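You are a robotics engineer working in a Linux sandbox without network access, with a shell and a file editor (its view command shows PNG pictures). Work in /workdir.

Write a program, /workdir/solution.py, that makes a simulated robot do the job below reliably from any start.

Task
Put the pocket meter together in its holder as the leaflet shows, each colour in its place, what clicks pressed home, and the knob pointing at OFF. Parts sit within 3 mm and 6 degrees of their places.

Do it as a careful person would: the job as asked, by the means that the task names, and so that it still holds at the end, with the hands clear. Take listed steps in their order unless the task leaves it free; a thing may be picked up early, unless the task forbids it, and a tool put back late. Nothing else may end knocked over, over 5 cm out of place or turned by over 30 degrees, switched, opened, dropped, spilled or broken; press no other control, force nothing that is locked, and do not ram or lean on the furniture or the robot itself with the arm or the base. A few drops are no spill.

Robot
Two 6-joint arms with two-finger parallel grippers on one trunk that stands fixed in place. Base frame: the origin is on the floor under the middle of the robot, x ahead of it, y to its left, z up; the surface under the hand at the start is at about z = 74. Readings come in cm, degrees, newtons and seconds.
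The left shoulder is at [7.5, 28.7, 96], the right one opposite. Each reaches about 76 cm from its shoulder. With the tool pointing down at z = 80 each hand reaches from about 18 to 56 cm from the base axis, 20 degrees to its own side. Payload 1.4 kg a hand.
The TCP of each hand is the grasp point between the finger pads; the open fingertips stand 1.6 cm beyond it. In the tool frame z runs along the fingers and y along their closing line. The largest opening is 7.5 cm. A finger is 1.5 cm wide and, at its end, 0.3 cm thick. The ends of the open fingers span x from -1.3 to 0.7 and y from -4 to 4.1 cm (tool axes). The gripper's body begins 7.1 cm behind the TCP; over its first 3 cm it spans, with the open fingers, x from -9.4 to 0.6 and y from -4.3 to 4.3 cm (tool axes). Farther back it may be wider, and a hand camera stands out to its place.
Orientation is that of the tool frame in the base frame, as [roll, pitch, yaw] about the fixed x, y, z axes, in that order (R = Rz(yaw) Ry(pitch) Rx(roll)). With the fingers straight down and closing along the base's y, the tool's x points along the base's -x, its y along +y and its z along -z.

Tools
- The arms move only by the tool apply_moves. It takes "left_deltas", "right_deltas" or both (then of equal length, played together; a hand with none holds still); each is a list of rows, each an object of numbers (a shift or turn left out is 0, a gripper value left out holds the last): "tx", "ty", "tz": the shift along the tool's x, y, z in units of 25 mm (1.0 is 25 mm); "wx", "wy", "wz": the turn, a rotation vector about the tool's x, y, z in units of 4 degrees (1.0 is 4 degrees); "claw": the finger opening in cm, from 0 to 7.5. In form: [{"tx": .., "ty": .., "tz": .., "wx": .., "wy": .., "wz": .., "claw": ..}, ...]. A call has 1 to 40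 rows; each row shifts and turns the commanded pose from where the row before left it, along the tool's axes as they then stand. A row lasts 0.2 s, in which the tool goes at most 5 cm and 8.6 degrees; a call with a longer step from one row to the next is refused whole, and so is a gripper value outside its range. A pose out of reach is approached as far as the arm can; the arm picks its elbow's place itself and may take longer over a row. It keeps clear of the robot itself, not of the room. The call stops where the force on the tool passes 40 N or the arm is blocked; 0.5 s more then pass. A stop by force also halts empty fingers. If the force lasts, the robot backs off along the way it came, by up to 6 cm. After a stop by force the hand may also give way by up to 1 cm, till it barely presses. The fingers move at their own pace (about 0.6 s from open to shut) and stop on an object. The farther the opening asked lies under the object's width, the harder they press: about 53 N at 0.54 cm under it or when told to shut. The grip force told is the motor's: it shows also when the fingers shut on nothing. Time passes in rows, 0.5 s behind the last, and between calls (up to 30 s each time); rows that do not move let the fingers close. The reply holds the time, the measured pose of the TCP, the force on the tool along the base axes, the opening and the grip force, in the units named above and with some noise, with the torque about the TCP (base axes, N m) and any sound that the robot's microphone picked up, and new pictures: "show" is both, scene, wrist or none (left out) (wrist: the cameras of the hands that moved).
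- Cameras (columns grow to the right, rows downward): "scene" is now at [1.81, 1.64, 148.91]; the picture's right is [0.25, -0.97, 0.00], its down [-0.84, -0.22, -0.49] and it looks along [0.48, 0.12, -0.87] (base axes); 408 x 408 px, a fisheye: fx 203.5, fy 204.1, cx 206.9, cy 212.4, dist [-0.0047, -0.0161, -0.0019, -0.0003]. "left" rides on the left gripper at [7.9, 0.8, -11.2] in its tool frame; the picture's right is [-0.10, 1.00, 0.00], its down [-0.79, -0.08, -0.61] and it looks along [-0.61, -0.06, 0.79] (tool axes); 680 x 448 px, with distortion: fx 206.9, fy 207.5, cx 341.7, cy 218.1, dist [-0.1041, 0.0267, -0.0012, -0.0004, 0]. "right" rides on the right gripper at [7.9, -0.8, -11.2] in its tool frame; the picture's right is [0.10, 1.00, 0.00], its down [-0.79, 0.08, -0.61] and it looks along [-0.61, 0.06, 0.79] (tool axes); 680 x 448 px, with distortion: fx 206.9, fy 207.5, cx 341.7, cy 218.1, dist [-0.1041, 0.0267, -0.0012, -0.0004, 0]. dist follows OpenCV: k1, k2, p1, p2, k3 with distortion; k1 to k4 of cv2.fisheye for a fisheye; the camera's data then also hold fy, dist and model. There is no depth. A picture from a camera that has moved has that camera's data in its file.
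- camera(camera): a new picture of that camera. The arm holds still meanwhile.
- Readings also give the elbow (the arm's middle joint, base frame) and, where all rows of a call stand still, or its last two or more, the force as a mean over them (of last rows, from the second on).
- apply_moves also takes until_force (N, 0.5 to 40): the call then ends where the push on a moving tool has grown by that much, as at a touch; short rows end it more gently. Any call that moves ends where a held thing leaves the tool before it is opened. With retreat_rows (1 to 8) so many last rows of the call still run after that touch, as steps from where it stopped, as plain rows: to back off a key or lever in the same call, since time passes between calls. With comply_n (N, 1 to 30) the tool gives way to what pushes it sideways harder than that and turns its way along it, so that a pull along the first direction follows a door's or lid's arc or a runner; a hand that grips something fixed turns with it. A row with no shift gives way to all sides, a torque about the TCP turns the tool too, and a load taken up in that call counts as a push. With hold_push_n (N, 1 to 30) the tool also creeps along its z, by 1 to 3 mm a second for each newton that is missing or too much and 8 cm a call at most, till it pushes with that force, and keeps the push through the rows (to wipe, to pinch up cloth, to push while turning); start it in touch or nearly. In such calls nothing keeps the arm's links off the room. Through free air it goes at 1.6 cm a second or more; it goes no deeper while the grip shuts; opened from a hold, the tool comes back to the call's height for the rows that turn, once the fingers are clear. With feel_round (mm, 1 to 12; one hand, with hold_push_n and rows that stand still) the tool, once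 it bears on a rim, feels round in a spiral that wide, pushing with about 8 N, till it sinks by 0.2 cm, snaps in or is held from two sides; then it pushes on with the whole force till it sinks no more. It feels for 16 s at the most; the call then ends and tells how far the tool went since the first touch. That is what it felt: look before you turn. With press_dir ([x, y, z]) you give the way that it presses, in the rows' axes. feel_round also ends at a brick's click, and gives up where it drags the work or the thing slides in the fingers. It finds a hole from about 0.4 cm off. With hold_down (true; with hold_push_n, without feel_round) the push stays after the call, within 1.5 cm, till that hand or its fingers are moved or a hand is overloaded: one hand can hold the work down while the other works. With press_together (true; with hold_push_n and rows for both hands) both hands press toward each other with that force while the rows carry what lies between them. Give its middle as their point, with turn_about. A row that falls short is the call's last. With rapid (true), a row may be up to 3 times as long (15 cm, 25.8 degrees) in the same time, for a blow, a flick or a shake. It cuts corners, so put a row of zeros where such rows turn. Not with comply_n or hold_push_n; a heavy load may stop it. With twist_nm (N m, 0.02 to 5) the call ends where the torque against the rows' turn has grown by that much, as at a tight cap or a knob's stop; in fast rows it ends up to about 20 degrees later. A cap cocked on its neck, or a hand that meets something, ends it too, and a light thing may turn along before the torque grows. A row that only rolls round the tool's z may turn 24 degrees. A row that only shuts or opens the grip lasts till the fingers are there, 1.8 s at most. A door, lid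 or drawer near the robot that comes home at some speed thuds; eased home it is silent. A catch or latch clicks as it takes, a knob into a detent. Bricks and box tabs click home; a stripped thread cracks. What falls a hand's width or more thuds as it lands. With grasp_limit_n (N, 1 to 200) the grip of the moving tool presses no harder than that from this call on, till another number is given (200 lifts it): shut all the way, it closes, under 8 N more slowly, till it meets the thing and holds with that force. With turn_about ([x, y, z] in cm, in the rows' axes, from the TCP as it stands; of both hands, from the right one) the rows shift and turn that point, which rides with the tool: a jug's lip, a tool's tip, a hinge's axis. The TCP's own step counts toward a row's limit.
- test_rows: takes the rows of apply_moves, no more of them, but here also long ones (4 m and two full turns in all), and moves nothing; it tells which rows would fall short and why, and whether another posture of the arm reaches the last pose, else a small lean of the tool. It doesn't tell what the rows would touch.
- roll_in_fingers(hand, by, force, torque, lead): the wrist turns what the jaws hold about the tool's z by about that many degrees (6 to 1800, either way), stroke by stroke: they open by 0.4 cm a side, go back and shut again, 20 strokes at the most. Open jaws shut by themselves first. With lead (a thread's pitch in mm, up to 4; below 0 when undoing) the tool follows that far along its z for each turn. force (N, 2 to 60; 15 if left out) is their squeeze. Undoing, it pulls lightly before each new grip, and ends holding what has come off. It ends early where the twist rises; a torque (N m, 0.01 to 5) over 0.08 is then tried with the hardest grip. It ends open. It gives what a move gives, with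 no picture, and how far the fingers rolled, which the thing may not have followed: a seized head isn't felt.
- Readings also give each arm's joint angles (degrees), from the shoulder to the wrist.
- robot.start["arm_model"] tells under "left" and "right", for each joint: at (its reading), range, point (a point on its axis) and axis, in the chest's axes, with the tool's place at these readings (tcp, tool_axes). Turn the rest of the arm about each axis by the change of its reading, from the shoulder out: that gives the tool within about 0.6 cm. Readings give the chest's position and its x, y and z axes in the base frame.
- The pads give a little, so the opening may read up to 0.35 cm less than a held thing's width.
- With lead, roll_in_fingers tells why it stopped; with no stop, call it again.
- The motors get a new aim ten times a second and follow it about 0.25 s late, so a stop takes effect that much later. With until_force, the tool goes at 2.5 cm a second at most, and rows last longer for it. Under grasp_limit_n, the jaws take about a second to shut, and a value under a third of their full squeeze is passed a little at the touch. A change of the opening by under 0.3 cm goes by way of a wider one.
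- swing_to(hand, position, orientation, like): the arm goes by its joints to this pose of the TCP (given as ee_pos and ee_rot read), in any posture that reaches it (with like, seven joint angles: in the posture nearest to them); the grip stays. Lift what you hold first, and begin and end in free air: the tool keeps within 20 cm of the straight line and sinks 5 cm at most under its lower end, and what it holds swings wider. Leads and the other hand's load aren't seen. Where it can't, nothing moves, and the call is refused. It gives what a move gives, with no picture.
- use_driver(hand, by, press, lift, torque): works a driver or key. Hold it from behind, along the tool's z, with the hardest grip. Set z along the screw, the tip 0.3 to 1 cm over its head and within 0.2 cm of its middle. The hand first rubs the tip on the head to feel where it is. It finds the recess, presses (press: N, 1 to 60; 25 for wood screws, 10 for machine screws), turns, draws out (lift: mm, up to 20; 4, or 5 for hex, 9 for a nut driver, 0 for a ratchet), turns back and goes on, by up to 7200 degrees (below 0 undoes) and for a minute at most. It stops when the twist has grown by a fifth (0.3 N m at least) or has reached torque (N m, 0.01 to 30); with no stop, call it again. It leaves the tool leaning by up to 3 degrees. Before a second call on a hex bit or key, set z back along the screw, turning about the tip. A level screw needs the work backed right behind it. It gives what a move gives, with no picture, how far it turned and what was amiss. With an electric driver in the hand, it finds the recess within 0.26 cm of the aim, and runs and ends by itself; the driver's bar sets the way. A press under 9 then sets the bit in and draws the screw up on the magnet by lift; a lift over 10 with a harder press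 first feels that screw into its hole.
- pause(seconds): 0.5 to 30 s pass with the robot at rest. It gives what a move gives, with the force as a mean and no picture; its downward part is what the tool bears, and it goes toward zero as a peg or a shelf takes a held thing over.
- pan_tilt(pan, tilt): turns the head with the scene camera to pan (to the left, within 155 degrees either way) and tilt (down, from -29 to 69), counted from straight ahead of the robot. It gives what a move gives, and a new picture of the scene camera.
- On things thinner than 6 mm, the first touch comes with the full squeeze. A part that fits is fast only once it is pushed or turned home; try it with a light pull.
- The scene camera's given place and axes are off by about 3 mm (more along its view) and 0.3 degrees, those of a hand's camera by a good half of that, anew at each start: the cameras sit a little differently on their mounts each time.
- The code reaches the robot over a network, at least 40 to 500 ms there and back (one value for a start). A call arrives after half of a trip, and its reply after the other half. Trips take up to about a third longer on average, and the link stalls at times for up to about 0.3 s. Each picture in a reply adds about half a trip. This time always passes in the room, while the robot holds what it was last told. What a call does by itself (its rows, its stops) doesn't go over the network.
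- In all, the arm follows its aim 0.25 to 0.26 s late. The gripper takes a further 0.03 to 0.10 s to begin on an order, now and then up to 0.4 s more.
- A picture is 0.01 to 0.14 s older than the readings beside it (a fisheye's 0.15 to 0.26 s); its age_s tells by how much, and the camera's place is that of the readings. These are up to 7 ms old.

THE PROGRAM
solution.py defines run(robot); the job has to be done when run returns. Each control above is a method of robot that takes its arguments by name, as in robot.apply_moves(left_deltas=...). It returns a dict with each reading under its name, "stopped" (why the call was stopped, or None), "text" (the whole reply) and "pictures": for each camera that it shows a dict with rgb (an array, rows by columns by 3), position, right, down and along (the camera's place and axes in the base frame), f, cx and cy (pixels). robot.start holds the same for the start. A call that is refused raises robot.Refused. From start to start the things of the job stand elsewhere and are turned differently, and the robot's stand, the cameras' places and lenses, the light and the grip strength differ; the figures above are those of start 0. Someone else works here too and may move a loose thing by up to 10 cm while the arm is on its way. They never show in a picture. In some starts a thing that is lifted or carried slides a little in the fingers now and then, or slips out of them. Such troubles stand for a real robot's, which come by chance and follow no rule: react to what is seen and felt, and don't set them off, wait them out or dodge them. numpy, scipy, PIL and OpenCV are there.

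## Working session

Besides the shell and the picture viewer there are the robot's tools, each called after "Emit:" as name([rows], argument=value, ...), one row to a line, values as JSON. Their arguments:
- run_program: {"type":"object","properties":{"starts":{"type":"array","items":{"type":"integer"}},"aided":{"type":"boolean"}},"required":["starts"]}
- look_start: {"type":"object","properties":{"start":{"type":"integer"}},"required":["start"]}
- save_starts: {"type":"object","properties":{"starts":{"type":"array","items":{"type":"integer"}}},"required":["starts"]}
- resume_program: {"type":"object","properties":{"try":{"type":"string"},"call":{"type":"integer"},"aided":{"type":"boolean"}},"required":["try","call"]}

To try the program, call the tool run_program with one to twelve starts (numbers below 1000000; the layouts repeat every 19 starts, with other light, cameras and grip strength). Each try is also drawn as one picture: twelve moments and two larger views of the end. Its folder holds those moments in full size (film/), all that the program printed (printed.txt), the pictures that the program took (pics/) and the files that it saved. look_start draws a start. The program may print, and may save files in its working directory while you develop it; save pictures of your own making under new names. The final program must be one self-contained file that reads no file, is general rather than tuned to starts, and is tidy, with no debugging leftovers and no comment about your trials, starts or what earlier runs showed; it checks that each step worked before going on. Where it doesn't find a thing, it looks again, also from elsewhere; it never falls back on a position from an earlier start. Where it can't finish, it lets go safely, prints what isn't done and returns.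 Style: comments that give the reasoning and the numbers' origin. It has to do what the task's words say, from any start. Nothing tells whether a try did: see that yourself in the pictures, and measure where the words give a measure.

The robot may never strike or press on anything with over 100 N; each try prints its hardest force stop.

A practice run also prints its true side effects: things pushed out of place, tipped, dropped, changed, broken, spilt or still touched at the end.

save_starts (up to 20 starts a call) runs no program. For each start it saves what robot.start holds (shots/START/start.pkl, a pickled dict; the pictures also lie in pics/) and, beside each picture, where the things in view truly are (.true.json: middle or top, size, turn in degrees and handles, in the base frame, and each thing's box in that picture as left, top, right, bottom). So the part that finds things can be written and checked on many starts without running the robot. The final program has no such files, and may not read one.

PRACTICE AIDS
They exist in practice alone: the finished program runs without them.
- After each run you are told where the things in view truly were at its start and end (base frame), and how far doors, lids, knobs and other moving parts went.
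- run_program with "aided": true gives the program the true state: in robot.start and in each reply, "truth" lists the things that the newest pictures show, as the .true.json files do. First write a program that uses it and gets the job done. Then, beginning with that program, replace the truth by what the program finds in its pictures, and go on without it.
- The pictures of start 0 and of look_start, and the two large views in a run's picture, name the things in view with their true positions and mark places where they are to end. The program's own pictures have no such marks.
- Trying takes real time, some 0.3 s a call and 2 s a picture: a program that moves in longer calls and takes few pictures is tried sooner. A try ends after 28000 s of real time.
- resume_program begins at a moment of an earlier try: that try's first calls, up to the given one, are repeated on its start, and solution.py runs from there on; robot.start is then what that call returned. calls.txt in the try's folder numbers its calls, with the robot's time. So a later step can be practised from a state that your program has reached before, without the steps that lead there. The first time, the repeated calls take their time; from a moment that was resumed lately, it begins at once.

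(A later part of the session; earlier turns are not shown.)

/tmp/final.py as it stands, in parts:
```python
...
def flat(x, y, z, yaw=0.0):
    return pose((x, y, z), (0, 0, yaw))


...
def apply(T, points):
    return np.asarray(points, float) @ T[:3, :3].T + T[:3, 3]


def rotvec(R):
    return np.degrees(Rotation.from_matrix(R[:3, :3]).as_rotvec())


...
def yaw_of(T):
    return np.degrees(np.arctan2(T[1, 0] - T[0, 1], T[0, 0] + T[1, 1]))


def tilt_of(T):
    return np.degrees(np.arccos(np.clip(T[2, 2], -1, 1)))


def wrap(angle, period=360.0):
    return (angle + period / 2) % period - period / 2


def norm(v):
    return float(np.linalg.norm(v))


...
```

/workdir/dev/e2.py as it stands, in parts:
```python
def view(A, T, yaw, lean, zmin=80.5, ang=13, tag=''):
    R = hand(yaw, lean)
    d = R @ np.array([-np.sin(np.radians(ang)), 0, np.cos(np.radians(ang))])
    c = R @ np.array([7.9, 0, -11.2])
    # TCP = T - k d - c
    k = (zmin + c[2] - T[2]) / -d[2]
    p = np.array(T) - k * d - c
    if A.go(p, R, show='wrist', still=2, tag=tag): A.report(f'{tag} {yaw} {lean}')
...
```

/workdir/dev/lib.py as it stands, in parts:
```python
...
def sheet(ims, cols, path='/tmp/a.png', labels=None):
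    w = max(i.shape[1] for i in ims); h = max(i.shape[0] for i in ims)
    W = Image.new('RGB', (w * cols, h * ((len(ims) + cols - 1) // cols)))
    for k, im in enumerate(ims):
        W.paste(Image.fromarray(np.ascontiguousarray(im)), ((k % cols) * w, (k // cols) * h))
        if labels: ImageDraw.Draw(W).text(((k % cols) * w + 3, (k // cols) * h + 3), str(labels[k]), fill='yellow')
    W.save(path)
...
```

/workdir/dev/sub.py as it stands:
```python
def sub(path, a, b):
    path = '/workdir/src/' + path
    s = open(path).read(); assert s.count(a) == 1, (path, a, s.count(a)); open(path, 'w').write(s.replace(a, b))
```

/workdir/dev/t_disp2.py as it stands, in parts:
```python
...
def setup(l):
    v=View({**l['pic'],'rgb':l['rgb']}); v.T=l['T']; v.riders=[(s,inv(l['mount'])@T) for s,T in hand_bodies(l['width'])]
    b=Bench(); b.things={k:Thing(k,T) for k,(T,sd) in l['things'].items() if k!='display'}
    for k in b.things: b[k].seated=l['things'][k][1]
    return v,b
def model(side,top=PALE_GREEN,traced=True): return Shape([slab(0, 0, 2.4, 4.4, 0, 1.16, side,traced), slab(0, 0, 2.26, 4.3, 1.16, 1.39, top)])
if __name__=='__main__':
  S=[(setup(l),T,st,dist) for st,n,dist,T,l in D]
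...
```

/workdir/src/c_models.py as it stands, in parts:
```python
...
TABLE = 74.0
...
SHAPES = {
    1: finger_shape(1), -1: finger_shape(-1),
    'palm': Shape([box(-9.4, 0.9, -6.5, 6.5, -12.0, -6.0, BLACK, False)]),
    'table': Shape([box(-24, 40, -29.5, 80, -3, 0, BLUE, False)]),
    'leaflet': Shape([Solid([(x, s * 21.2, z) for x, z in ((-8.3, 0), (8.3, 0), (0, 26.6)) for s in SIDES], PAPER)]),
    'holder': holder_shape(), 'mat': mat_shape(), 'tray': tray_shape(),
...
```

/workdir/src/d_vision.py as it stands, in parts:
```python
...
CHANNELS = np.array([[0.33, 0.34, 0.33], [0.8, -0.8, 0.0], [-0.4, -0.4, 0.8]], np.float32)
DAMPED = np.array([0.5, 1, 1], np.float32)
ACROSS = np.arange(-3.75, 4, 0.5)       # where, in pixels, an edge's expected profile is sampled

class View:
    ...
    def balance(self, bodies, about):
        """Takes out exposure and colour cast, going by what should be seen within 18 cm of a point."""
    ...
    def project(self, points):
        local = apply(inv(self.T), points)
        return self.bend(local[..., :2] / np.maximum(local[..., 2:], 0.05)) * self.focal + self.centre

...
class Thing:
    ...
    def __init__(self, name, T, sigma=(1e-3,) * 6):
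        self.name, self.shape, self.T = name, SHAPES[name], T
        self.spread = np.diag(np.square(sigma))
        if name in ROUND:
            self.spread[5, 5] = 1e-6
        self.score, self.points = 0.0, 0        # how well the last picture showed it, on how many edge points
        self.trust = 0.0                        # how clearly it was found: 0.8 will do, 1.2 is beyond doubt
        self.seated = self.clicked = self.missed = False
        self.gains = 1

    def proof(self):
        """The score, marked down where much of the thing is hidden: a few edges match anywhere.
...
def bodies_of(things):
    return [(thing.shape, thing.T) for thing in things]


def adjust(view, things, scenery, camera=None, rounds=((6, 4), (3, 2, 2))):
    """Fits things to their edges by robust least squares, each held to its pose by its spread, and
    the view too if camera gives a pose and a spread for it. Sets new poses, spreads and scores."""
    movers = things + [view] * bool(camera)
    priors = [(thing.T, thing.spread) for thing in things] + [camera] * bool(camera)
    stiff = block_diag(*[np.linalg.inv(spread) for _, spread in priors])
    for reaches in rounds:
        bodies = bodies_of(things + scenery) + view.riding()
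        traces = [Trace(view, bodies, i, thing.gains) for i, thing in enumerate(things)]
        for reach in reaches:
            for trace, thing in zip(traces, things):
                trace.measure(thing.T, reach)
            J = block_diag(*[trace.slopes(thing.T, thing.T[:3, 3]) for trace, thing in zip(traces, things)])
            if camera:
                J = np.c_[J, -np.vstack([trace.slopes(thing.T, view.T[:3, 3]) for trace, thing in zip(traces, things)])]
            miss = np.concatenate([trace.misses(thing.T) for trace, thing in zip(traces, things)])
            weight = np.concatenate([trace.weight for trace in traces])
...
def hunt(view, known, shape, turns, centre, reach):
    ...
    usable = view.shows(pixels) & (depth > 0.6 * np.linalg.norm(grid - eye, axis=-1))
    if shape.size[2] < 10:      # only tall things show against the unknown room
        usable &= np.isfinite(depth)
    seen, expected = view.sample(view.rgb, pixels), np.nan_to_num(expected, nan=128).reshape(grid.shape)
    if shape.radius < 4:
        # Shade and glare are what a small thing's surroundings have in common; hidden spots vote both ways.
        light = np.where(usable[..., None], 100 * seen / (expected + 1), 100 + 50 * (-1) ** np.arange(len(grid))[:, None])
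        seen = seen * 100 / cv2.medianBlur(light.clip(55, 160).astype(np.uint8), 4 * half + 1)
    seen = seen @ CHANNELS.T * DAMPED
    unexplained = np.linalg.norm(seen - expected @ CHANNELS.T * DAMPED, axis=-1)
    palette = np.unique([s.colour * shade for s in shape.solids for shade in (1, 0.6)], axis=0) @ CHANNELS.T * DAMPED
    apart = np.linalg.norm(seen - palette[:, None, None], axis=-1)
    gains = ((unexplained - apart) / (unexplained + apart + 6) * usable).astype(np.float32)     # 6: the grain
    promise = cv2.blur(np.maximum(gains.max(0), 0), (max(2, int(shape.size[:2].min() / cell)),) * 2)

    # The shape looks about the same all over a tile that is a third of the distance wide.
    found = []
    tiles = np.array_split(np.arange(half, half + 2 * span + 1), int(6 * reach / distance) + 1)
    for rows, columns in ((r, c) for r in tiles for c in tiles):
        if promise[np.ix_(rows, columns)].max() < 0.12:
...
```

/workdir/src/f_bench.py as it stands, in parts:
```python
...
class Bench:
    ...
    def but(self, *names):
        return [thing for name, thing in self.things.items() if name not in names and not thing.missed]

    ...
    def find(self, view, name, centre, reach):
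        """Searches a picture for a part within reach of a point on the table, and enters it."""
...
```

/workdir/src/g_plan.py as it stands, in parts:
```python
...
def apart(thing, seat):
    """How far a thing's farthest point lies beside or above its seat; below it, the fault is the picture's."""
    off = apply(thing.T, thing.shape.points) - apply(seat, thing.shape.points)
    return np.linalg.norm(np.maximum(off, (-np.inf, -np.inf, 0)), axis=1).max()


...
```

```bash
cd /workdir && cat src/h_job.py
```

```text
# ---------------------------------------------------------------- the job

GRIP_FORCE = 25
HOVER = 1.2                 # fingertips that have come down to this height over their grip touch nothing yet
GAP = 0.7                   # degrees of shoulder, about 5 mm, left to go while a part is lined up
LEVEL = 3                   # degrees of slope that a seated part may show
# Where to aim beside the seat, try by try, in the tool's axes: the camera is least sure along x.
SEEKING = ((0, 0), (0, 0), (0.09, 0), (-0.09, 0), (0, 0.07), (0, -0.07))


class Job:
    def __init__(self, robot):
        self.robot, self.bench = robot, Bench()
        self.arms = self.left, self.right = Arm(robot, 'left'), Arm(robot, 'right')
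        self.active = self.plan = None

    # ---- getting about

    @staticmethod
    def parked(arm):
        """Out at the arm's own side, clear of the other arm and of the scene camera's view."""
        return hand((24, 48 * arm.sign, 98), 45 * arm.sign)

    def travel(self, arm, T, **options):
        """Up, across, and to a stop above T. After a move that went wrong, the robot finds the way
        across by itself, higher by the 5 cm that it may sink."""
        over = aloft(T, arm.bodies())
        if arm.astray:
            with contextlib.suppress(Interrupted):
                arm.through([raised(aloft(arm.place(), arm.bodies()), 5)])
            arm.swing(next((raised(over, by) for by in (5, 3) if arm.room(raised(over, by)) > 0), over))
        up = aloft(arm.place(), arm.bodies())
        arm.through([up] * int(norm(gap(up, arm.place())) > 0.3) + [over], **options)

    def use(self, arm):
        if self.active not in (arm, None):
            self.travel(self.active, self.parked(self.active))
        self.active = arm
        return arm

    def view_from(self, arm, point, distance, yaws=None, leans=(10, 15, 20, 25, 30, 35, 5, 0, -5)):
        """Looks at a point on the table, or as nearly at it as the arm reaches."""
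        towards = np.r_[(point - shoulder(arm.sign))[:2], 0]
        yaws = yaws or [0.5 * np.degrees(np.arctan2(towards[1], towards[0]))]
        for back, yaw, lean in itertools.product(range(0, 30, 4), yaws, leans):
            T = hand(point - back * towards / norm(towards), yaw, lean) @ pose((0, 0, -distance))
            if arm.room(T) > 8 and self.bench.clearance(apply(T, HAND_POINTS)) > 3:
                with contextlib.suppress(Interrupted, self.robot.Refused):      # wherever the hand gets to, it sees something
                    self.travel(self.use(arm), T, claw=7.5)
                return self.bench.look(self.active)
        return None

    # ---- finding things

    def survey(self):
        bench = self.bench
        for arm in self.arms:
            arm.swing(self.parked(arm))
        for pan, tilt in ((12, 60), (12, 48), (-10, 60), (35, 60)):
            if bench.furnish(View(self.robot.pan_tilt(pan=pan, tilt=tilt)['pictures']['scene'])):
                break
        if not all(name in bench.things for name in FURNITURE):
            raise Failure('the holder or a parts board is nowhere to be seen')
        for arm, support, names in ((self.left, 'tray', ON_TRAY), (self.right, 'mat', ON_MAT)):
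            middle = apply(bench[support].T, (0, 0, 1))
            # The first picture shows the holder too, and so teaches the arm where it truly is.
            self.view_from(arm, (middle + bench['holder'].T[:3, 3]) / 2, 20)
            for shift in (0, -6, 6):
                view = self.view_from(arm, middle + (shift, 0, 0), 15)
                for name in names:
                    if view and bench.trust(name) < 1.15:
                        bench.find(view, name, middle, 12.5 if support == 'mat' else 8)
                if min(bench.trust(name) for name in names) >= 1.15:
                    break

    def search(self, name):
        """Looks for a part from above its last place, and then from above all the others."""
        bench = self.bench
        home = bench['tray' if name in ON_TRAY else 'mat'].T
        spots = [bench[name].T[:3, 3] * (1, 1, 0) + (0, 0, TABLE + 1)] if name in bench.things else []
        spots += [apply(home, (x, 0, 1)) for x in (0, -7, 7)] + [apply(bench['holder'].T, (x, 0, 1)) for x in (0, -14)]
        for spot in spots:
            view = self.view_from(self.left if spot[1] > 4 else self.right, spot, 13)
            if bench.trust(name) or view and (bench.recall(view, name) or bench.find(view, name, spot, 12)):
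                return
        raise Failure('it is nowhere to be seen')

    # ---- taking a part

    def pick(self, name):
        """Takes a part up, and sets the plan for it."""
        bench, shunned = self.bench, []
        for _ in range(7):
            if not bench.trust(name):
                self.search(name)
            plan = self.plan = make_plan(bench, self.arms, name, shunned)
            planned = {thing.name: thing.T for thing in bench.loose()}
            log('PLAN', name, plan.final, plan.info)  #DBG
            arm = self.use(plan.arm)
            self.travel(arm, bench[name].T @ plan.H, claw=plan.opening)
            with contextlib.suppress(self.robot.Refused):
                arm.swing(arm.place())
            if self.reach_for(name, plan, planned) and self.grasp(name, plan):
                return
            if self.undisturbed(name, planned):
                shunned.append(plan.grip[:2])
        raise Failure('it could not be gripped')

    def undisturbed(self, name, planned):
        """Whether the part and its neighbours still lie as they did for the plan."""
        bench = self.bench
        if not bench.trust(name):
            return False
        near = [thing for thing in bench.loose() if norm(gap(thing.T, bench[name].T)[:2]) < 6]
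        return all(thing.name in planned and norm(gap(thing.T, planned[thing.name]) * (1, 1, 1, 0.05, 0.05, 0.05)) < 0.5
                   for thing in near)

    def reach_for(self, name, plan, planned):
        """Brings the open fingers down round the part."""
        bench, arm = self.bench, plan.arm
        for height, pace in ((HOVER, 2.0), (0, 0.6)):
            if not (bench.look(arm) and self.undisturbed(name, planned)):
                return False
            arm.through([pose(height * plan.source.T[:3, 2]) @ bench[name].T @ plan.H], pace)
        T = bench[name].T @ plan.H
        log('  down', gap(arm.place(), T))  #DBG
        if gap(arm.place(), T)[2] > 0.4:        # a finger has landed on something
            return False
        arm.trim(T, np.eye(4), 0.1, 30 if name in ROUND else 2, rise=0.08)
        log('  trimmed', gap(arm.place(), T))  #DBG
        return True

    def grasp(self, name, plan):
        """Shuts the fingers, and measures the part in them while it still lies."""
        bench, arm, part = self.bench, plan.arm, PARTS[name]
        arm.snapped = False     # a part that has entered its seat may click as the fingers set it square
        arm.claw(0, grasp_limit_n=GRIP_FORCE)
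        log('  shut', arm.width, plan.width, arm.reply[arm.side + '_grip_force'])  #DBG
        lying = bench[name].T
        if not plan.width - 0.3 < arm.width < plan.width + 0.2:
            arm.claw(plan.opening)
            return False
        H = plan.H
        if len(part.widths) > 4:        # a round grip leaves the part's turn as it is
            H = flat(*part.point, yaw_of(inv(lying) @ arm.place() @ inv(H))) @ inv(pose(part.point)) @ H
        # The pads centre the part and set it square; it keeps its place along them.
        slip = gap(inv(arm.place()) @ lying @ H, np.eye(4)) * (1, 0, 1, 0, 1, 0)
        arm.held, arm.grip = bench.things.pop(name), nudge(np.eye(4), slip) @ inv(H)
        view = bench.look(arm)
        if view:
            before = arm.grip  #DBG
            along = 0.03 if name in FUSES else 0.06     # seen from its end, a fuse hardly shows its place along the pads
            arm.grip = bench.fit_load(view, arm, (along, 0.02, 0.03, 0.5, 1, 2 if name == 'board' else 0.5)).T
            log('  grip', 'slip', slip, 'fit', gap(arm.grip, before), 'dz', gap(arm.load(), lying))  #DBG
        if not plan.entered:
            arm.through([pose(1.5 * plan.source.T[:3, 2]) @ arm.place()], 0.6)
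        return True

    # ---- putting it down

    def watch_load(self, plan, push=0):
        """Looks at the seat, and whether the part still lies in the fingers as it did. Gives its pose."""
        bench, arm = self.bench, plan.arm
        if arm.width < 0.25:        # half of what the thinnest part reads
            raise Dropped('the fingers are empty')
        if arm.width < plan.width - 0.3:
            plan.width = arm.width
            plan.set_aside(bench)
            raise Interrupted('the part has turned in the fingers')
        view = bench.look(arm, push)
        if not view:
            return raised(arm.load(), 0.025 * push)
        # Weight and push slide a part up or down. Only a big one in free air shows its distance and
        # tilt as well; given that freedom, a small or half hidden one would fit in many a wrong pose.
        along, tilt = (0.02, 1) if push else (0.15, 6) if arm.held.shape.radius > 1.8 else (0.04, 1.5)
        steady = bench.fit_load(view, arm, (0.02, 0.01, 0.01, 0.2, 0.3, 0.5))
        slid = bench.fit_load(view, arm, (along, 0.02, 0.4, 0.5, tilt, 3))
        log('  load', steady.score, gap(steady.T, arm.grip), slid.score, gap(slid.T, arm.grip), 'SLID' * (slid.score > max(1.2 * steady.score, 0.45)))  #DBG
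        arm.grip = (slid if slid.score > max(1.2 * steady.score, 0.45) else steady).T
        return view.T @ inv(arm.mount) @ arm.grip

    def goal(self, name, plan):
        part = PARTS[name]
        return self.bench[part.base].T @ part.seat @ plan.spin if plan.final else plan.goal

    def within_reach(self, name, plan):
        """Whether the arm still gets to the goal; a part that has turned in the fingers may forbid it."""
        return plan.arm.room(self.goal(name, plan) @ inv(plan.arm.grip)) > -2

    def line_up(self, name, plan, offset):
        """Brings the load to where a turn of the shoulder alone takes it into the mouth of its seat.
        The seats forgive about 1 mm; the demands ease as the tries go on."""
        arm = plan.arm
        for slack in np.linspace(1, 2, 6) * (1 if plan.final else 2):
            if not self.within_reach(name, plan):
                return False
            heading = 30 if name in ROUND else np.degrees(0.04 * slack / arm.held.shape.radius)
            mouth = pose(offset) @ raised(self.goal(name, plan), plan.target.entry)
            turns, shifts = arm.turns_to(mouth, arm.grip, heading)
            if abs(turns[LIFT] - GAP - 0.1) > 0.5 or np.abs(turns[PITCH:]).max() > 1.5:
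                arm.through([arm.place(arm.joints(mouth @ inv(arm.grip)) - GAP * ONLY_LIFT)], 2.0)
            elif turns[ROLL] or shifts[PITCH:].max() > 0.05 * slack:
                arm.trim(mouth, arm.grip, 0.035 * slack, heading)
            else:
                return True
            self.watch_load(plan)
        return arm.turns_to(mouth, arm.grip, 30)[1][PITCH:].max() < 0.2

    def insert(self, name, plan, offset):
        """One try at the seat; tells whether the part went in."""
        arm, part = plan.arm, PARTS[name]
        if not self.line_up(name, plan, offset):
            return False
        goal, arm.snapped = pose(offset) @ self.goal(name, plan), False
        home = arm.sink(goal, plan.target.entry, 3 if plan.final else 1)
        log('  in', gap(arm.load(), goal), arm.reply[arm.side + '_contact_force'], arm.width, arm.snapped)  #DBG
        if not plan.final:
            return gap(arm.load(), goal)[2] < 0.35 + 0.15 * arm.held.shape.radius
        if gap(arm.load(), goal)[2] > part.brim:
            return False
        return self.press_home(name, plan, home) if part.catch else self.height(name, plan, 3) < 0.17

    def height(self, name, plan, push):
        """How high the load stands over its seat under a push; the camera sees past the arm's bending."""
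        seen, goal = self.watch_load(plan, push), self.goal(name, plan)
        log('  height', gap(seen, goal)[2])  #DBG
        return min(gap(seen, goal)[2], gap(plan.arm.load(), goal)[2] + 0.12 + 0.025 * push)

    def shoves(self, name, plan):
        """Forces (down, along the meter) that free a part from a snag. The battery is rocked off a rib.
        A fuse that was seen with one end up on its stop is held down and slid towards the other end."""
        if name == 'battery':
            return [(3, 6), (17, 1), (3, -6), (17, -1)]
        x, _, z = (inv(self.bench[PARTS[name].base].T) @ plan.source.T)[:3, 0]
        if name in FUSES and plan.entered and tilt_of(plan.source.T) > LEVEL:
            return [(down, -np.sign(x * z) * along) for force in (7, 10, 13) for down, along in ((8, force), (17, 1))]
        return []

    def press_home(self, name, plan, about):
        """Presses harder and harder till a click is heard. Gives up only if the part is on the rim or
        has slid out of its seat: a pull on one that is inside would lift what it sits on."""
        arm, part = plan.arm, PARTS[name]
        if arm.snapped:
            return True
        axis = self.bench[part.base].T[:3, 0]
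        for down, along in [(7, 0), (12, 0), (17, 0)] + self.shoves(name, plan) + [(22, 0)]:
            if arm.snapped or down > part.catch:
                break
            if abs(along) > 1:
                arm.ease()
            arm.press(about, down * DOWN + along * axis)
            log(f'  press{down}', gap(arm.load(), self.goal(name, plan)), arm.reply[arm.side + '_contact_force'], arm.width, arm.snapped)  #DBG
            # These forces bend the hand aside by up to a centimetre; any more, and the part has gone along.
            if not arm.snapped and norm(gap(arm.load(), self.goal(name, plan))[:2]) > 1.0 + 0.05 * abs(along):
                arm.ease()
                return False
            if down == 7 and not (arm.snapped or plan.entered) and self.height(name, plan, down) > part.mouth:
                return False
        arm.ease()
        return True

    def put(self, name, plan):
        """Takes the held part to its goal and leaves it there. Tells whether it got there."""
        arm = plan.arm
        if plan.entered:
            home = arm.joints(raised(arm.place(), gap(self.goal(name, plan), arm.load())[2]))
            if self.press_home(name, plan, home) or not self.withdraw(name, plan):
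                self.release(name, plan)
                return True
            plan.entered = False
        self.travel(arm, self.goal(name, plan) @ inv(arm.grip))
        self.watch_load(plan)
        for x, y in SEEKING:
            if not self.within_reach(name, plan):
                break
            tool = arm.place()
            if self.insert(name, plan, (x * tool[:3, 0] + y * tool[:3, 1]) * (1, 1, 0)) or not self.withdraw(name, plan):
                self.release(name, plan)
                return True
        return False

    def withdraw(self, name, plan):
        """Lifts the load off its seat for a new try. If what it sits on comes along, the load
        was in after all: then both go back down, and the answer is no."""
        arm, base, before = plan.arm, PARTS[name].base, self.goal(name, plan)
        lay = self.bench[base].T
        arm.through([raised(arm.place(), max(0, before[2, 3] + plan.target.entry + 0.7 - arm.load()[2, 3]))], 1.0)
        self.watch_load(plan)
        if gap(self.goal(name, plan), before)[2] < 0.25:
            return True
        log('CAME ALONG', name, gap(self.goal(name, plan), before))  #DBG
        back = nudge(arm.load(), gap(before, self.goal(name, plan)) * (1, 1, 1, 0, 0, 0))
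        arm.press(arm.sink(back, 0, 3), 7 * DOWN)
        arm.ease()
        self.bench[base].T = lay
        self.watch_load(plan)
        return False

    def let_go(self, arm):
        """Enters the load as lying where the hand has it."""
        thing, thing.T = arm.held, arm.load()
        arm.held, self.bench.things[thing.name] = None, thing
        thing.spread = np.diag(np.square(LYING))
        return thing

    def release(self, name, plan):
        """Opens as far as the neighbours allow, draws back, and looks whether the part sits."""
        bench, arm, part = self.bench, plan.arm, PARTS[name]
        H = inv(plan.target.T) @ pose(gap(self.goal(name, plan), arm.load())[:3]) @ arm.place()
        spare = next((s for s in (1.0, 0.7, 0.45) if plan.target.squeeze(H, plan.width + s) <= 3), 0.3)
        thing = self.let_go(arm)
        thing.T, thing.seated, thing.clicked = self.goal(name, plan), plan.final, arm.snapped
        if plan.final:
            thing.spread = np.diag(np.square((0.06, 0.06, 0.06, 0.5, 0.5, 1e-3 if name in ROUND else 1.5)))
        if plan.final and part.base == 'board':     # it has a millimetre of play, and a press drags it
            bench['board'].spread = bench['board'].spread + np.diag(np.square((0.05, 0.03, 0, 0, 0, 0.2)))
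        arm.claw(plan.width + spare)
        arm.through([raised(arm.place(), 1.5), raised(arm.place(), 3.5)], 1.0)
        view = bench.look(arm)
        sure = arm.snapped or not part.catch
        if plan.final and name in FUSES and not sure:
            self.check_fuse(name)
        elif plan.final and view:
            self.check_seat(view, name, sure)
        # No click: a finger may have been in the way, so it gets one more press with the freest grip.
        # Not every click is heard, though; once it has been pressed while it lay level, the picture decides.
        if not (sure or plan.entered and tilt_of(plan.source.T) <= LEVEL):
            bench[name].seated = False

    def check_seat(self, view, name, sure=True):
        """Counts a part as loose if a picture shows it better off its seat, or not at all. It has to
        show that clearly where touch said otherwise, and by 3 mm; after a click by twice that."""
        thing, seat = self.bench[name], seat_of(self.bench, name)
        home = self.bench.fit_near_hand(view, name, seat, (0.04, 0.04, 0.04, 0.3, 0.3, 1))
        seen = self.bench.fit_near_hand(view, name, thing.T, (0.1, 0.1, 0.3, 4, 4, 4))
        log('SEAT', name, self.active.snapped, home.score, home.points, gap(home.T, seat), seen.score, gap(seen.T, seat))  #DBG
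        far, better = (0.6, 0.1) if thing.clicked else (0.3, 0.1) if sure else (0.2, 0.04)
        if apart(seen, seat) > far and seen.score > max(home.score + better, 0.4):
            log('NOT SEATED', name)  #DBG
            thing.T, thing.spread, thing.seated = seen.T, np.diag(np.square(LEANING)), False
        elif home.points > 25 and home.score < (0.15 if thing.clicked else 0.25):
            log('NOT SEATED, missing', name)  #DBG
            thing.seated, thing.missed = False, True

    def check_fuse(self, name):
        """Looks at a fuse from the side. With one end up on its stop it slopes by 7.5 degrees, which
        doesn't show from its end, where the camera is while the fingers hold it."""
        bench = self.bench
        yaws = [yaw_of(bench['board'].T) + s * self.active.sign * turn for turn in (90, 75, 60, 45) for s in SIDES]
        view = self.view_from(self.active, bench[name].T[:3, 3], 6, yaws, (30, 20, 10, 0))
        thing, seat = bench[name], seat_of(bench, name)
        thing.T, thing.seated = seat, False
        if view:
            for _ in range(3):
                seen = bench.fit_near_hand(view, name, thing.T, (0.15, 0.02, 0.15, 0.01, 6, 0.5))
                thing.T, thing.spread, thing.missed = seen.T, seen.spread, seen.score < 0.4
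            thing.seated = not thing.missed and tilt_of(thing.T) <= LEVEL and gap(thing.T, seat)[2] < 0.18
            log('SIDE', name, seen.points, seen.score, gap(thing.T, seat)[[0, 2, 4]], thing.seated)  #DBG

    # ---- the whole

    def fit(self, name):
        """Gets a part home, and starts anew from wherever it is when that goes wrong."""
        for _ in range(12):
            if self.bench.seated(name):
                return
            try:
                if not self.active.held:
                    self.restore(PARTS[name].base)
                    self.pick(name)
                if not self.put(name, self.plan):
                    log('BACK', name)  #DBG
                    self.plan.set_aside(self.bench)
            except (Interrupted, self.robot.Refused) as trouble:
                log('INTERRUPTED', name, trouble)  #DBG
                if self.active.held and isinstance(trouble, Dropped):
                    self.let_go(self.active).missed = True
                elif self.active.held:
                    self.plan.setbacks += 1
                    if self.plan.setbacks == 2:     # something is in the way
                        self.plan.set_aside(self.bench)
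        if not self.bench.seated(name):
            raise Failure('it would not go home')

    def restore(self, name):
        """Seats a part anew that has been knocked out of place, unless the rotor covers its handle."""
        bench = self.bench
        if unseated(bench, name) and not (name == 'board' and bench.seated('rotor')):
            log('RESTORE', name, gap(bench[name].T, seat_of(bench, name)))  #DBG
            riders = [other for other, part in PARTS.items()
                      if part.base == name and other in bench.things and (bench.seated(other) or entered(bench, other))]
            bench[name].seated = False
            self.fit(name)
            for other in riders:
                bench[other].T = seat_of(bench, other)

    def inspect(self):
        """A last look from above at the front shell and at what sits on it, the knob's arrow included."""
        bench = self.bench
        view = self.view_from(self.active, bench['front shell'].T[:3, 3], 8)
        for name, part in PARTS.items():
            if view and 'front shell' in (name, part.base):
                self.check_seat(view, name)

    def retire(self):
        """Sets down what is still held, where it was taken, and takes the hands away."""
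        arm = self.active
        with contextlib.suppress(Interrupted, self.robot.Refused):
            if arm and arm.held:
                self.travel(arm, self.plan.origin @ inv(arm.grip))
                arm.through([self.plan.origin @ inv(arm.grip)], 0.6, until_force=8)
        with contextlib.suppress(Interrupted, self.robot.Refused):
            if arm and arm.held:
                arm.claw(arm.width + 0.6)
                self.let_go(arm)
            self.use(None)


def run(robot):
    job = Job(robot)
    step = 'looking round'
    try:
        job.survey()
        for step in PARTS:
            job.fit(step)
        job.inspect()
        for step in PARTS:
            if PARTS[step].base == 'front shell':
                job.fit(step)
    except (Failure, Interrupted, robot.Refused) as trouble:
        print(f'Stopped at {step}: {trouble}.')
    job.retire()
    missing = [name for name in PARTS if not job.bench.seated(name)]
    silent = [name for name in PARTS if PARTS[name].catch and name not in missing and not job.bench[name].clicked]
    if silent:
        print('Pressed and seen in place, but with no click heard: ' + ', '.join(silent) + '.')
    print('Not in place: ' + ', '.join(missing) + '.' if missing else 'The meter is together, with the knob at OFF.')
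```

```bash
cd /workdir && export OMP_NUM_THREADS=1 OPENBLAS_NUM_THREADS=1 && cat dev/lib.py && ls -la /tmp/disp.pkl && python - <<'E'
exec(open('dev/sub.py').read())
sub('d_vision.py',"""        self.gains = 1

""","""
    def gains(self, view):
        \"\"\"Weights for the channels. Lying in the open, the display is about as bright as the grey
        board under it, and only its green tint tells them apart.\"\"\"
        return TINTED if self.name == 'display' and self.T[2, 3] < TABLE + 2 and not view.shade else 1

""")
sub('d_vision.py',"thing.gains) for","thing.gains(view)) for")
sub('d_vision.py',"""DAMPED = np.array([0.5, 1, 1], np.float32)
""","""DAMPED, TINTED = np.array([(0.5, 1, 1), (0.3, 2.5, 2.5)], np.float32)
""")
E
cat > dev/t_disp3.py <<'E'
src=open('/workdir/dev/t_disp2.py').read().split("if __name__")[0]; exec(src)
import time
only=eval(sys.argv[1]) if len(sys.argv)>1 else None
if len(sys.argv)>2: exec(sys.argv[2])
R=[]; t0=time.time()
for st,n,dist,T,l in D:
    lean=st%19 in (2,11)
    if only is not None and lean!=only: continue
    v,b=setup(l); v.balance(bodies_of(b.but()),b['mat'].T[:3,3])
    ok=b.find(v,'display',apply(b['mat'].T,(0,0,1)),12.5)
    if ok:
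        t=b['display']; m=SHAPES['display'].middle; e=apply(t.T,m)-apply(T,m)
        row=(st,n,dist,1,t.score,t.trust,norm(e[:2]),e[2],wrap(yaw_of(t.T)-yaw_of(T),180),tilt_of(t.T),tilt_of(T))
    else: row=(st,n,dist,0,0,0,0,0,0,0,tilt_of(T))
    R.append(row)
    if lean or not ok or row[6]>0.3 or abs(row[9]-row[10])>3: print('%d %3d d%2.0f ok%d sc %.2f tr %.2f err %.2f dz %.2f yaw %.1f tilt %.1f/%.1f'%row, np.round(rotvec(flat(0,0,0,-yaw_of(T))@t.T@flat(0,0,0,yaw_of(T)-yaw_of(t.T)))[:2]) if ok else '')
R=np.array(R); print(len(R),'found',R[:,3].sum(),'mean score %.2f trust %.2f'%tuple(R[R[:,3]>0][:,4:6].mean(0)),'time',round(time.time()-t0))
E
python dev/t_disp3.py
```

```text
import glob, pickle, json, sys
import os
for f in sorted(glob.glob(os.environ.get('SRC','/workdir/src')+'/[a-z]_*.py')): exec(compile(open(f).read(), f, 'exec'))
np.set_printoptions(suppress=True, linewidth=200, precision=3)
from PIL import Image, ImageDraw
def loadpic(path):
    p = json.load(open(path[:-4] + '.json')); p['rgb'] = np.array(Image.open(path).convert('RGB')); return p
def render(view, bodies, crop=None, ss=1):
    h, w = view.rgb.shape[:2]; l, t, r, b = crop or (0, 0, w, h)
    u, v = np.meshgrid(l + (np.arange((r - l) * ss) + .5) / ss - .5, t + (np.arange((b - t) * ss) + .5) / ss - .5)
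    c = cast(bodies, view.T[:3, 3], view.rays(np.stack([u, v], -1)))[1]
    return np.nan_to_num(c).reshape(*u.shape, 3).clip(0, 255).astype(np.uint8)
def overlay(view, bodies, indices, crop=None, sc=3, spacing=2.5):
    h, w = view.rgb.shape[:2]; l, t, r, b = crop or (0, 0, w, h)
    im = cv2.warpAffine(view.rgb.astype(np.uint8), np.array([[sc, 0, (.5 - l) * sc - .5], [0, sc, (.5 - t) * sc - .5]]), ((r - l) * sc, (b - t) * sc), flags=cv2.INTER_CUBIC)
    for i in indices:
        tr = Trace(view, bodies, i); tr.measure(bodies[i][1], 2); m = tr.misses(bodies[i][1])
        for p, wt, mm in zip(tr.pixels, tr.weight, m):
            q = ((p - [l, t] + .5) * sc - .5) * 16
            cv2.circle(im, (int(q[0]), int(q[1])), 14, (0, 255, 0) if wt > .3 and abs(mm) < .6 else (255, 255, 0) if wt > .3 else (255, 0, 0), -1, cv2.LINE_AA, 4)
    return im[::-1, ::-1] if not view.fisheye else im
def sheet(ims, cols, path='/tmp/a.png', labels=None):
    w = max(i.shape[1] for i in ims); h = max(i.shape[0] for i in ims)
    W = Image.new('RGB', (w * cols, h * ((len(ims) + cols - 1) // cols)))
    for k, im in enumerate(ims):
        W.paste(Image.fromarray(np.ascontiguousarray(im)), ((k % cols) * w, (k // cols) * h))
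        if labels: ImageDraw.Draw(W).text(((k % cols) * w + 3, (k // cols) * h + 3), str(labels[k]), fill='yellow')
    W.save(path)
def ortho(view, T, xr, yr, z, ppc=60, grid=True):
    """top view of plane z in frame T: X up, Y left"""
    xs = np.arange(xr[1], xr[0], -1 / ppc); ys = np.arange(yr[1], yr[0], -1 / ppc)
    Y, X = np.meshgrid(ys, xs)
    px = view.project(apply(T, np.stack([X, Y, np.full_like(X, z)], -1)))
    im = cv2.remap(view.rgb, px.astype(np.float32), None, cv2.INTER_CUBIC).clip(0, 255).astype(np.uint8)
    if grid:
        for x in range(int(np.ceil(xr[0])), int(xr[1]) + 1):
            for y in range(int(np.ceil(yr[0])), int(yr[1]) + 1):
                cv2.drawMarker(im, (int(round((yr[1] - y) * ppc)), int(round((xr[1] - x) * ppc))), (0, 255, 255) if x and y else (255, 0, 0), cv2.MARKER_CROSS, 7)
    return im
def tool(r,side):
    T=np.eye(4); T[:3,:3]=Rotation.from_euler('xyz',r[side+'_ee_rot'],degrees=True).as_matrix(); T[:3,3]=r[side+'_ee_pos']; return T
def handbodies(T,w): return [(SHAPES[s],T@flat(0,s*w/2,0)) for s in SIDES]+[(SHAPES['palm'],T)]
def mount_of(r,side):
    v=View(r['pictures'][side]); v.T=inv(tool(r,side))@v.T
    b=handbodies(np.eye(4),r[side+'_gripper_width'])+[(SHAPES['table'],pose((-20,-15,12),(180,0,0)))]
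    fit_view(v,b,[0,1],(.2,.2,.2,.2,.2,.2),rounds=((6,4),(3,2,2)),spacing=2)
    return v.T
NAMES={'meter board':'board','display block':'display','switch rotor':'rotor','block battery':'battery','meter front shell':'front shell','range knob':'knob','black socket collar':'black collar','red socket collar':'red collar','parts board':'mat','meter back shell':'holder'}
def truth_poses(things):
    out={}
    for t in things:
        n=NAMES.get(t['name'],t['name'])
        if n in SHAPES: out[n]=flat(*t['centre'][:2],74 if n in('mat','holder') else t['foot_top_z'][0],t['yaw']+90)
    return out
def start_truth(st):
    out={}
    for c in ('left','right','scene'): out.update(truth_poses(json.load(open(f'/workdir/shots/{st%19}/pics/000_{c}.true.json'))['things']))
    return out

def calls(run):
    f=open(glob.glob(f'/workdir/runs/{run}*')[0]+'/calls.pkl','rb'); out=[]
    while True:
        try: out.append(pickle.load(f))
        except EOFError: return out

def log(*a): print(*[round(x,2) if isinstance(x,float) else x for x in a])
def pictures(run):
    """call number -> (camera, picture) of a run"""
    d=glob.glob(f'/workdir/runs/{run}*')[0]; fs=[f for f in sorted(glob.glob(d+'/pics/*.png')) if '/000_' not in f]; out={}; k=0
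    for n,name,kw,r in calls(run)[1:]:
        for c in (r.get('pictures') or {}):
            assert fs[k].endswith(c+'.png'); out[n]=(c,loadpic(fs[k])); k+=1
    return out
-rw-r--r-- 1 agent agent 61463988 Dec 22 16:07 /tmp/disp.pkl
289 215 d16 ok0 sc 0.00 tr 0.00 err 0.00 dz 0.00 yaw 0.0 tilt 0.0/0.0 
293 203 d19 ok0 sc 0.00 tr 0.00 err 0.00 dz 0.00 yaw 0.0 tilt 0.0/0.0 
299 267 d16 ok0 sc 0.00 tr 0.00 err 0.00 dz 0.00 yaw 0.0 tilt 0.0/0.0 
324 207 d16 ok0 sc 0.00 tr 0.00 err 0.00 dz 0.00 yaw 0.0 tilt 0.0/0.0 
325  12 d28 ok1 sc 0.66 tr 0.88 err 0.11 dz -0.08 yaw -0.6 tilt 12.0/16.2 [10. -6.]
325  16 d26 ok1 sc 0.81 tr 1.14 err 0.08 dz -0.10 yaw -0.1 tilt 15.0/16.2 [ 10. -12.]
325 113 d30 ok0 sc 0.00 tr 0.00 err 0.00 dz 0.00 yaw 0.0 tilt 0.0/16.2 
325 137 d22 ok1 sc 0.87 tr 1.08 err 0.12 dz -0.11 yaw 0.3 tilt 14.7/16.2 [  9. -12.]
325 139 d19 ok0 sc 0.00 tr 0.00 err 0.00 dz 0.00 yaw 0.0 tilt 0.0/16.2 
325 176 d27 ok0 sc 0.00 tr 0.00 err 0.00 dz 0.00 yaw 0.0 tilt 0.0/16.2 
325 194 d27 ok1 sc 0.62 tr 0.87 err 0.12 dz -0.12 yaw -1.5 tilt 13.1/16.2 [10. -8.]
325 196 d31 ok0 sc 0.00 tr 0.00 err 0.00 dz 0.00 yaw 0.0 tilt 0.0/16.2 
325 198 d24 ok1 sc 0.81 tr 1.18 err 0.06 dz -0.12 yaw -0.4 tilt 14.5/16.2 [  9. -11.]
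328 199 d16 ok0 sc 0.00 tr 0.00 err 0.00 dz 0.00 yaw 0.0 tilt 0.0/0.0 
332 174 d16 ok0 sc 0.00 tr 0.00 err 0.00 dz 0.00 yaw 0.0 tilt 0.0/0.0 
334  12 d28 ok1 sc 0.82 tr 1.16 err 0.08 dz -0.08 yaw -0.2 tilt 14.9/14.0 [-15.  -1.]
334  14 d32 ok1 sc 0.78 tr 1.14 err 0.02 dz -0.04 yaw -1.3 tilt 14.0/14.0 [-14.  -2.]
334  16 d26 ok1 sc 0.83 tr 1.23 err 0.04 dz -0.07 yaw -0.7 tilt 14.4/14.0 [-14.  -0.]
334  65 d29 ok1 sc 0.51 tr 0.87 err 1.31 dz -0.51 yaw -32.6 tilt 0.1/14.0 [-0. -0.]
334  67 d27 ok1 sc 0.62 tr 0.98 err 1.89 dz -0.51 yaw -47.7 tilt 3.9/14.0 [-4. -1.]
334  88 d30 ok0 sc 0.00 tr 0.00 err 0.00 dz 0.00 yaw 0.0 tilt 0.0/14.0 
334  90 d29 ok0 sc 0.00 tr 0.00 err 0.00 dz 0.00 yaw 0.0 tilt 0.0/14.0 
334 108 d31 ok0 sc 0.00 tr 0.00 err 0.00 dz 0.00 yaw 0.0 tilt 0.0/14.0 
334 111 d26 ok1 sc 0.61 tr 0.94 err 0.97 dz -0.51 yaw -23.4 tilt 0.1/14.0 [-0. -0.]
334 132 d19 ok1 sc 0.82 tr 1.25 err 0.08 dz -0.09 yaw -0.0 tilt 14.5/14.0 [-15.   1.]
334 134 d16 ok1 sc 0.85 tr 1.23 err 0.12 dz -0.07 yaw -0.4 tilt 14.3/14.0 [-14.   1.]
334 155 d21 ok1 sc 0.84 tr 1.18 err 0.08 dz -0.05 yaw -0.1 tilt 14.5/14.0 [-14.   2.]
334 157 d17 ok1 sc 0.86 tr 1.18 err 0.17 dz -0.10 yaw -0.3 tilt 14.2/14.0 [-14.   1.]
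334 176 d25 ok1 sc 0.64 tr 1.01 err 0.08 dz 0.24 yaw -6.7 tilt 0.0/14.0 [-0.  0.]
334 179 d19 ok1 sc 0.73 tr 1.08 err 0.07 dz 0.00 yaw -0.9 tilt 13.1/14.0 [-13.  -1.]
334 181 d16 ok1 sc 0.59 tr 0.80 err 0.04 dz -0.01 yaw -1.9 tilt 12.8/14.0 [-13.  -1.]
335 254 d16 ok0 sc 0.00 tr 0.00 err 0.00 dz 0.00 yaw 0.0 tilt 0.0/0.0 
339  17 d24 ok1 sc 0.64 tr 0.84 err 1.47 dz -0.00 yaw 89.4 tilt 0.0/0.0 [ 0. -0.]
340 188 d16 ok0 sc 0.00 tr 0.00 err 0.00 dz 0.00 yaw 0.0 tilt 0.0/0.0 
341 184 d16 ok0 sc 0.00 tr 0.00 err 0.00 dz 0.00 yaw 0.0 tilt 0.0/0.0 
67 found 51.0 mean score 0.80 trust 1.13 time 38
```

```bash
cd /workdir && export OMP_NUM_THREADS=1 OPENBLAS_NUM_THREADS=1 && cat > /tmp/v.py <<'E'
src=open('/workdir/dev/t_disp2.py').read().split("if __name__")[0]; exec(src)
want=[(289,215),(324,207),(325,139),(325,176),(334,65),(334,111),(334,176),(339,17)]
ims=[];lab=[]
for st,n,dist,T,l in D:
    if (st,n) in want:
        v,b=setup(l); p=v.project(apply(T,SHAPES['display'].middle)); h=int(4*207/dist)
        im=cv2.getRectSubPix(v.rgb,(2*h,2*h),tuple(map(float,p))); ims.append(cv2.resize(im.clip(0,255).astype(np.uint8),(300,300),interpolation=cv2.INTER_CUBIC)[::-1,::-1]); lab.append((st,n))
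sheet(ims,4,labels=lab)
E
python /tmp/v.py && echo ok
```

```text
ok
```

View /tmp/a.png

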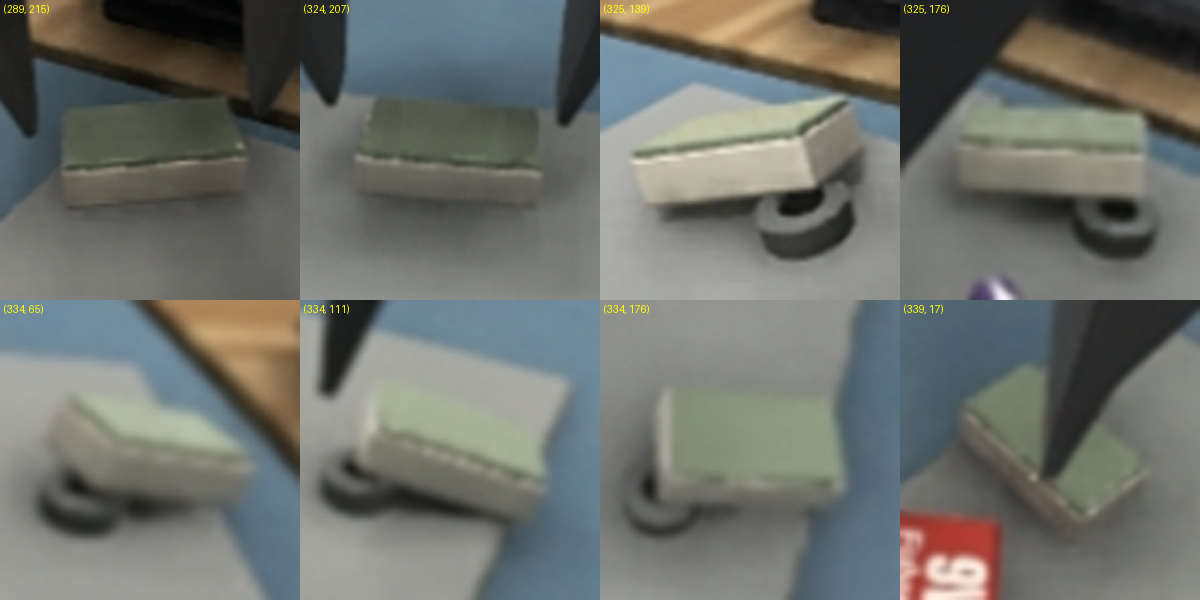

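```bash
cd /workdir && export OMP_NUM_THREADS=1 OPENBLAS_NUM_THREADS=1 && python - <<'E'
exec(open('dev/sub.py').read())
sub('d_vision.py',"""    seen = seen @ CHANNELS.T * DAMPED
    unexplained = np.linalg.norm(seen - expected @ CHANNELS.T * DAMPED, axis=-1)
    palette = np.unique([s.colour * shade for s in shape.solids for shade in (1, 0.6)], axis=0) @ CHANNELS.T * DAMPED
""","""    channels = CHANNELS.T * (TINTED if shape is SHAPES['display'] else DAMPED)
    seen = seen @ channels
    unexplained = np.linalg.norm(seen - expected @ channels, axis=-1)
    palette = np.unique([s.colour * shade for s in shape.solids for shade in (1, 0.6)], axis=0) @ channels
""")
E
python dev/t_disp3.py
```

```text
325  12 d28 ok1 sc 0.66 tr 1.00 err 0.10 dz -0.08 yaw -0.5 tilt 12.0/16.2 [10. -6.]
325  16 d26 ok1 sc 0.81 tr 1.14 err 0.08 dz -0.10 yaw -0.1 tilt 15.0/16.2 [ 10. -12.]
325 113 d30 ok1 sc 0.86 tr 1.21 err 0.12 dz -0.12 yaw -0.1 tilt 15.4/16.2 [  9. -12.]
325 137 d22 ok1 sc 0.85 tr 1.27 err 0.13 dz -0.12 yaw 0.0 tilt 14.6/16.2 [  9. -12.]
325 139 d19 ok1 sc 0.81 tr 1.23 err 0.18 dz -0.09 yaw 2.2 tilt 15.7/16.2 [  8. -13.]
325 176 d27 ok1 sc 0.63 tr 1.05 err 1.29 dz -0.58 yaw 13.1 tilt 0.1/16.2 [-0. -0.]
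325 194 d27 ok1 sc 0.62 tr 0.97 err 0.12 dz -0.12 yaw -1.5 tilt 13.1/16.2 [10. -8.]
325 196 d31 ok0 sc 0.00 tr 0.00 err 0.00 dz 0.00 yaw 0.0 tilt 0.0/16.2 
325 198 d24 ok1 sc 0.81 tr 1.15 err 0.06 dz -0.12 yaw -0.4 tilt 14.5/16.2 [  9. -11.]
332 174 d16 ok0 sc 0.00 tr 0.00 err 0.00 dz 0.00 yaw 0.0 tilt 0.0/0.0 
334  12 d28 ok1 sc 0.82 tr 1.21 err 0.08 dz -0.08 yaw -0.2 tilt 14.8/14.0 [-15.  -1.]
334  14 d32 ok1 sc 0.78 tr 1.07 err 0.01 dz -0.04 yaw -0.7 tilt 13.7/14.0 [-14.  -2.]
334  16 d26 ok1 sc 0.83 tr 1.21 err 0.04 dz -0.07 yaw -0.7 tilt 14.4/14.0 [-14.  -0.]
334  65 d29 ok0 sc 0.00 tr 0.00 err 0.00 dz 0.00 yaw 0.0 tilt 0.0/14.0 
334  67 d27 ok1 sc 0.62 tr 0.93 err 1.89 dz -0.51 yaw -47.7 tilt 3.9/14.0 [-4. -1.]
334  88 d30 ok0 sc 0.00 tr 0.00 err 0.00 dz 0.00 yaw 0.0 tilt 0.0/14.0 
334  90 d29 ok1 sc 0.54 tr 0.90 err 2.64 dz -0.50 yaw -75.3 tilt 0.1/14.0 [-0. -0.]
334 108 d31 ok0 sc 0.00 tr 0.00 err 0.00 dz 0.00 yaw 0.0 tilt 0.0/14.0 
334 111 d26 ok1 sc 0.62 tr 0.87 err 0.98 dz -0.51 yaw -23.8 tilt 0.1/14.0 [ 0. -0.]
334 132 d19 ok1 sc 0.82 tr 1.23 err 0.08 dz -0.09 yaw -0.1 tilt 14.5/14.0 [-14.   1.]
334 134 d16 ok1 sc 0.85 tr 1.22 err 0.13 dz -0.08 yaw -0.5 tilt 14.3/14.0 [-14.   1.]
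334 155 d21 ok1 sc 0.85 tr 1.29 err 0.06 dz -0.04 yaw -0.0 tilt 14.4/14.0 [-14.   1.]
334 157 d17 ok1 sc 0.86 tr 1.33 err 0.17 dz -0.10 yaw -0.3 tilt 14.2/14.0 [-14.   1.]
334 176 d25 ok1 sc 0.64 tr 0.95 err 0.08 dz 0.24 yaw -6.8 tilt 0.0/14.0 [-0.  0.]
334 179 d19 ok1 sc 0.73 tr 1.03 err 0.07 dz 0.01 yaw -0.9 tilt 13.1/14.0 [-13.  -1.]
334 181 d16 ok1 sc 0.59 tr 0.81 err 0.04 dz -0.01 yaw -1.7 tilt 12.9/14.0 [-13.  -1.]
67 found 62.0 mean score 0.80 trust 1.14 time 26
```

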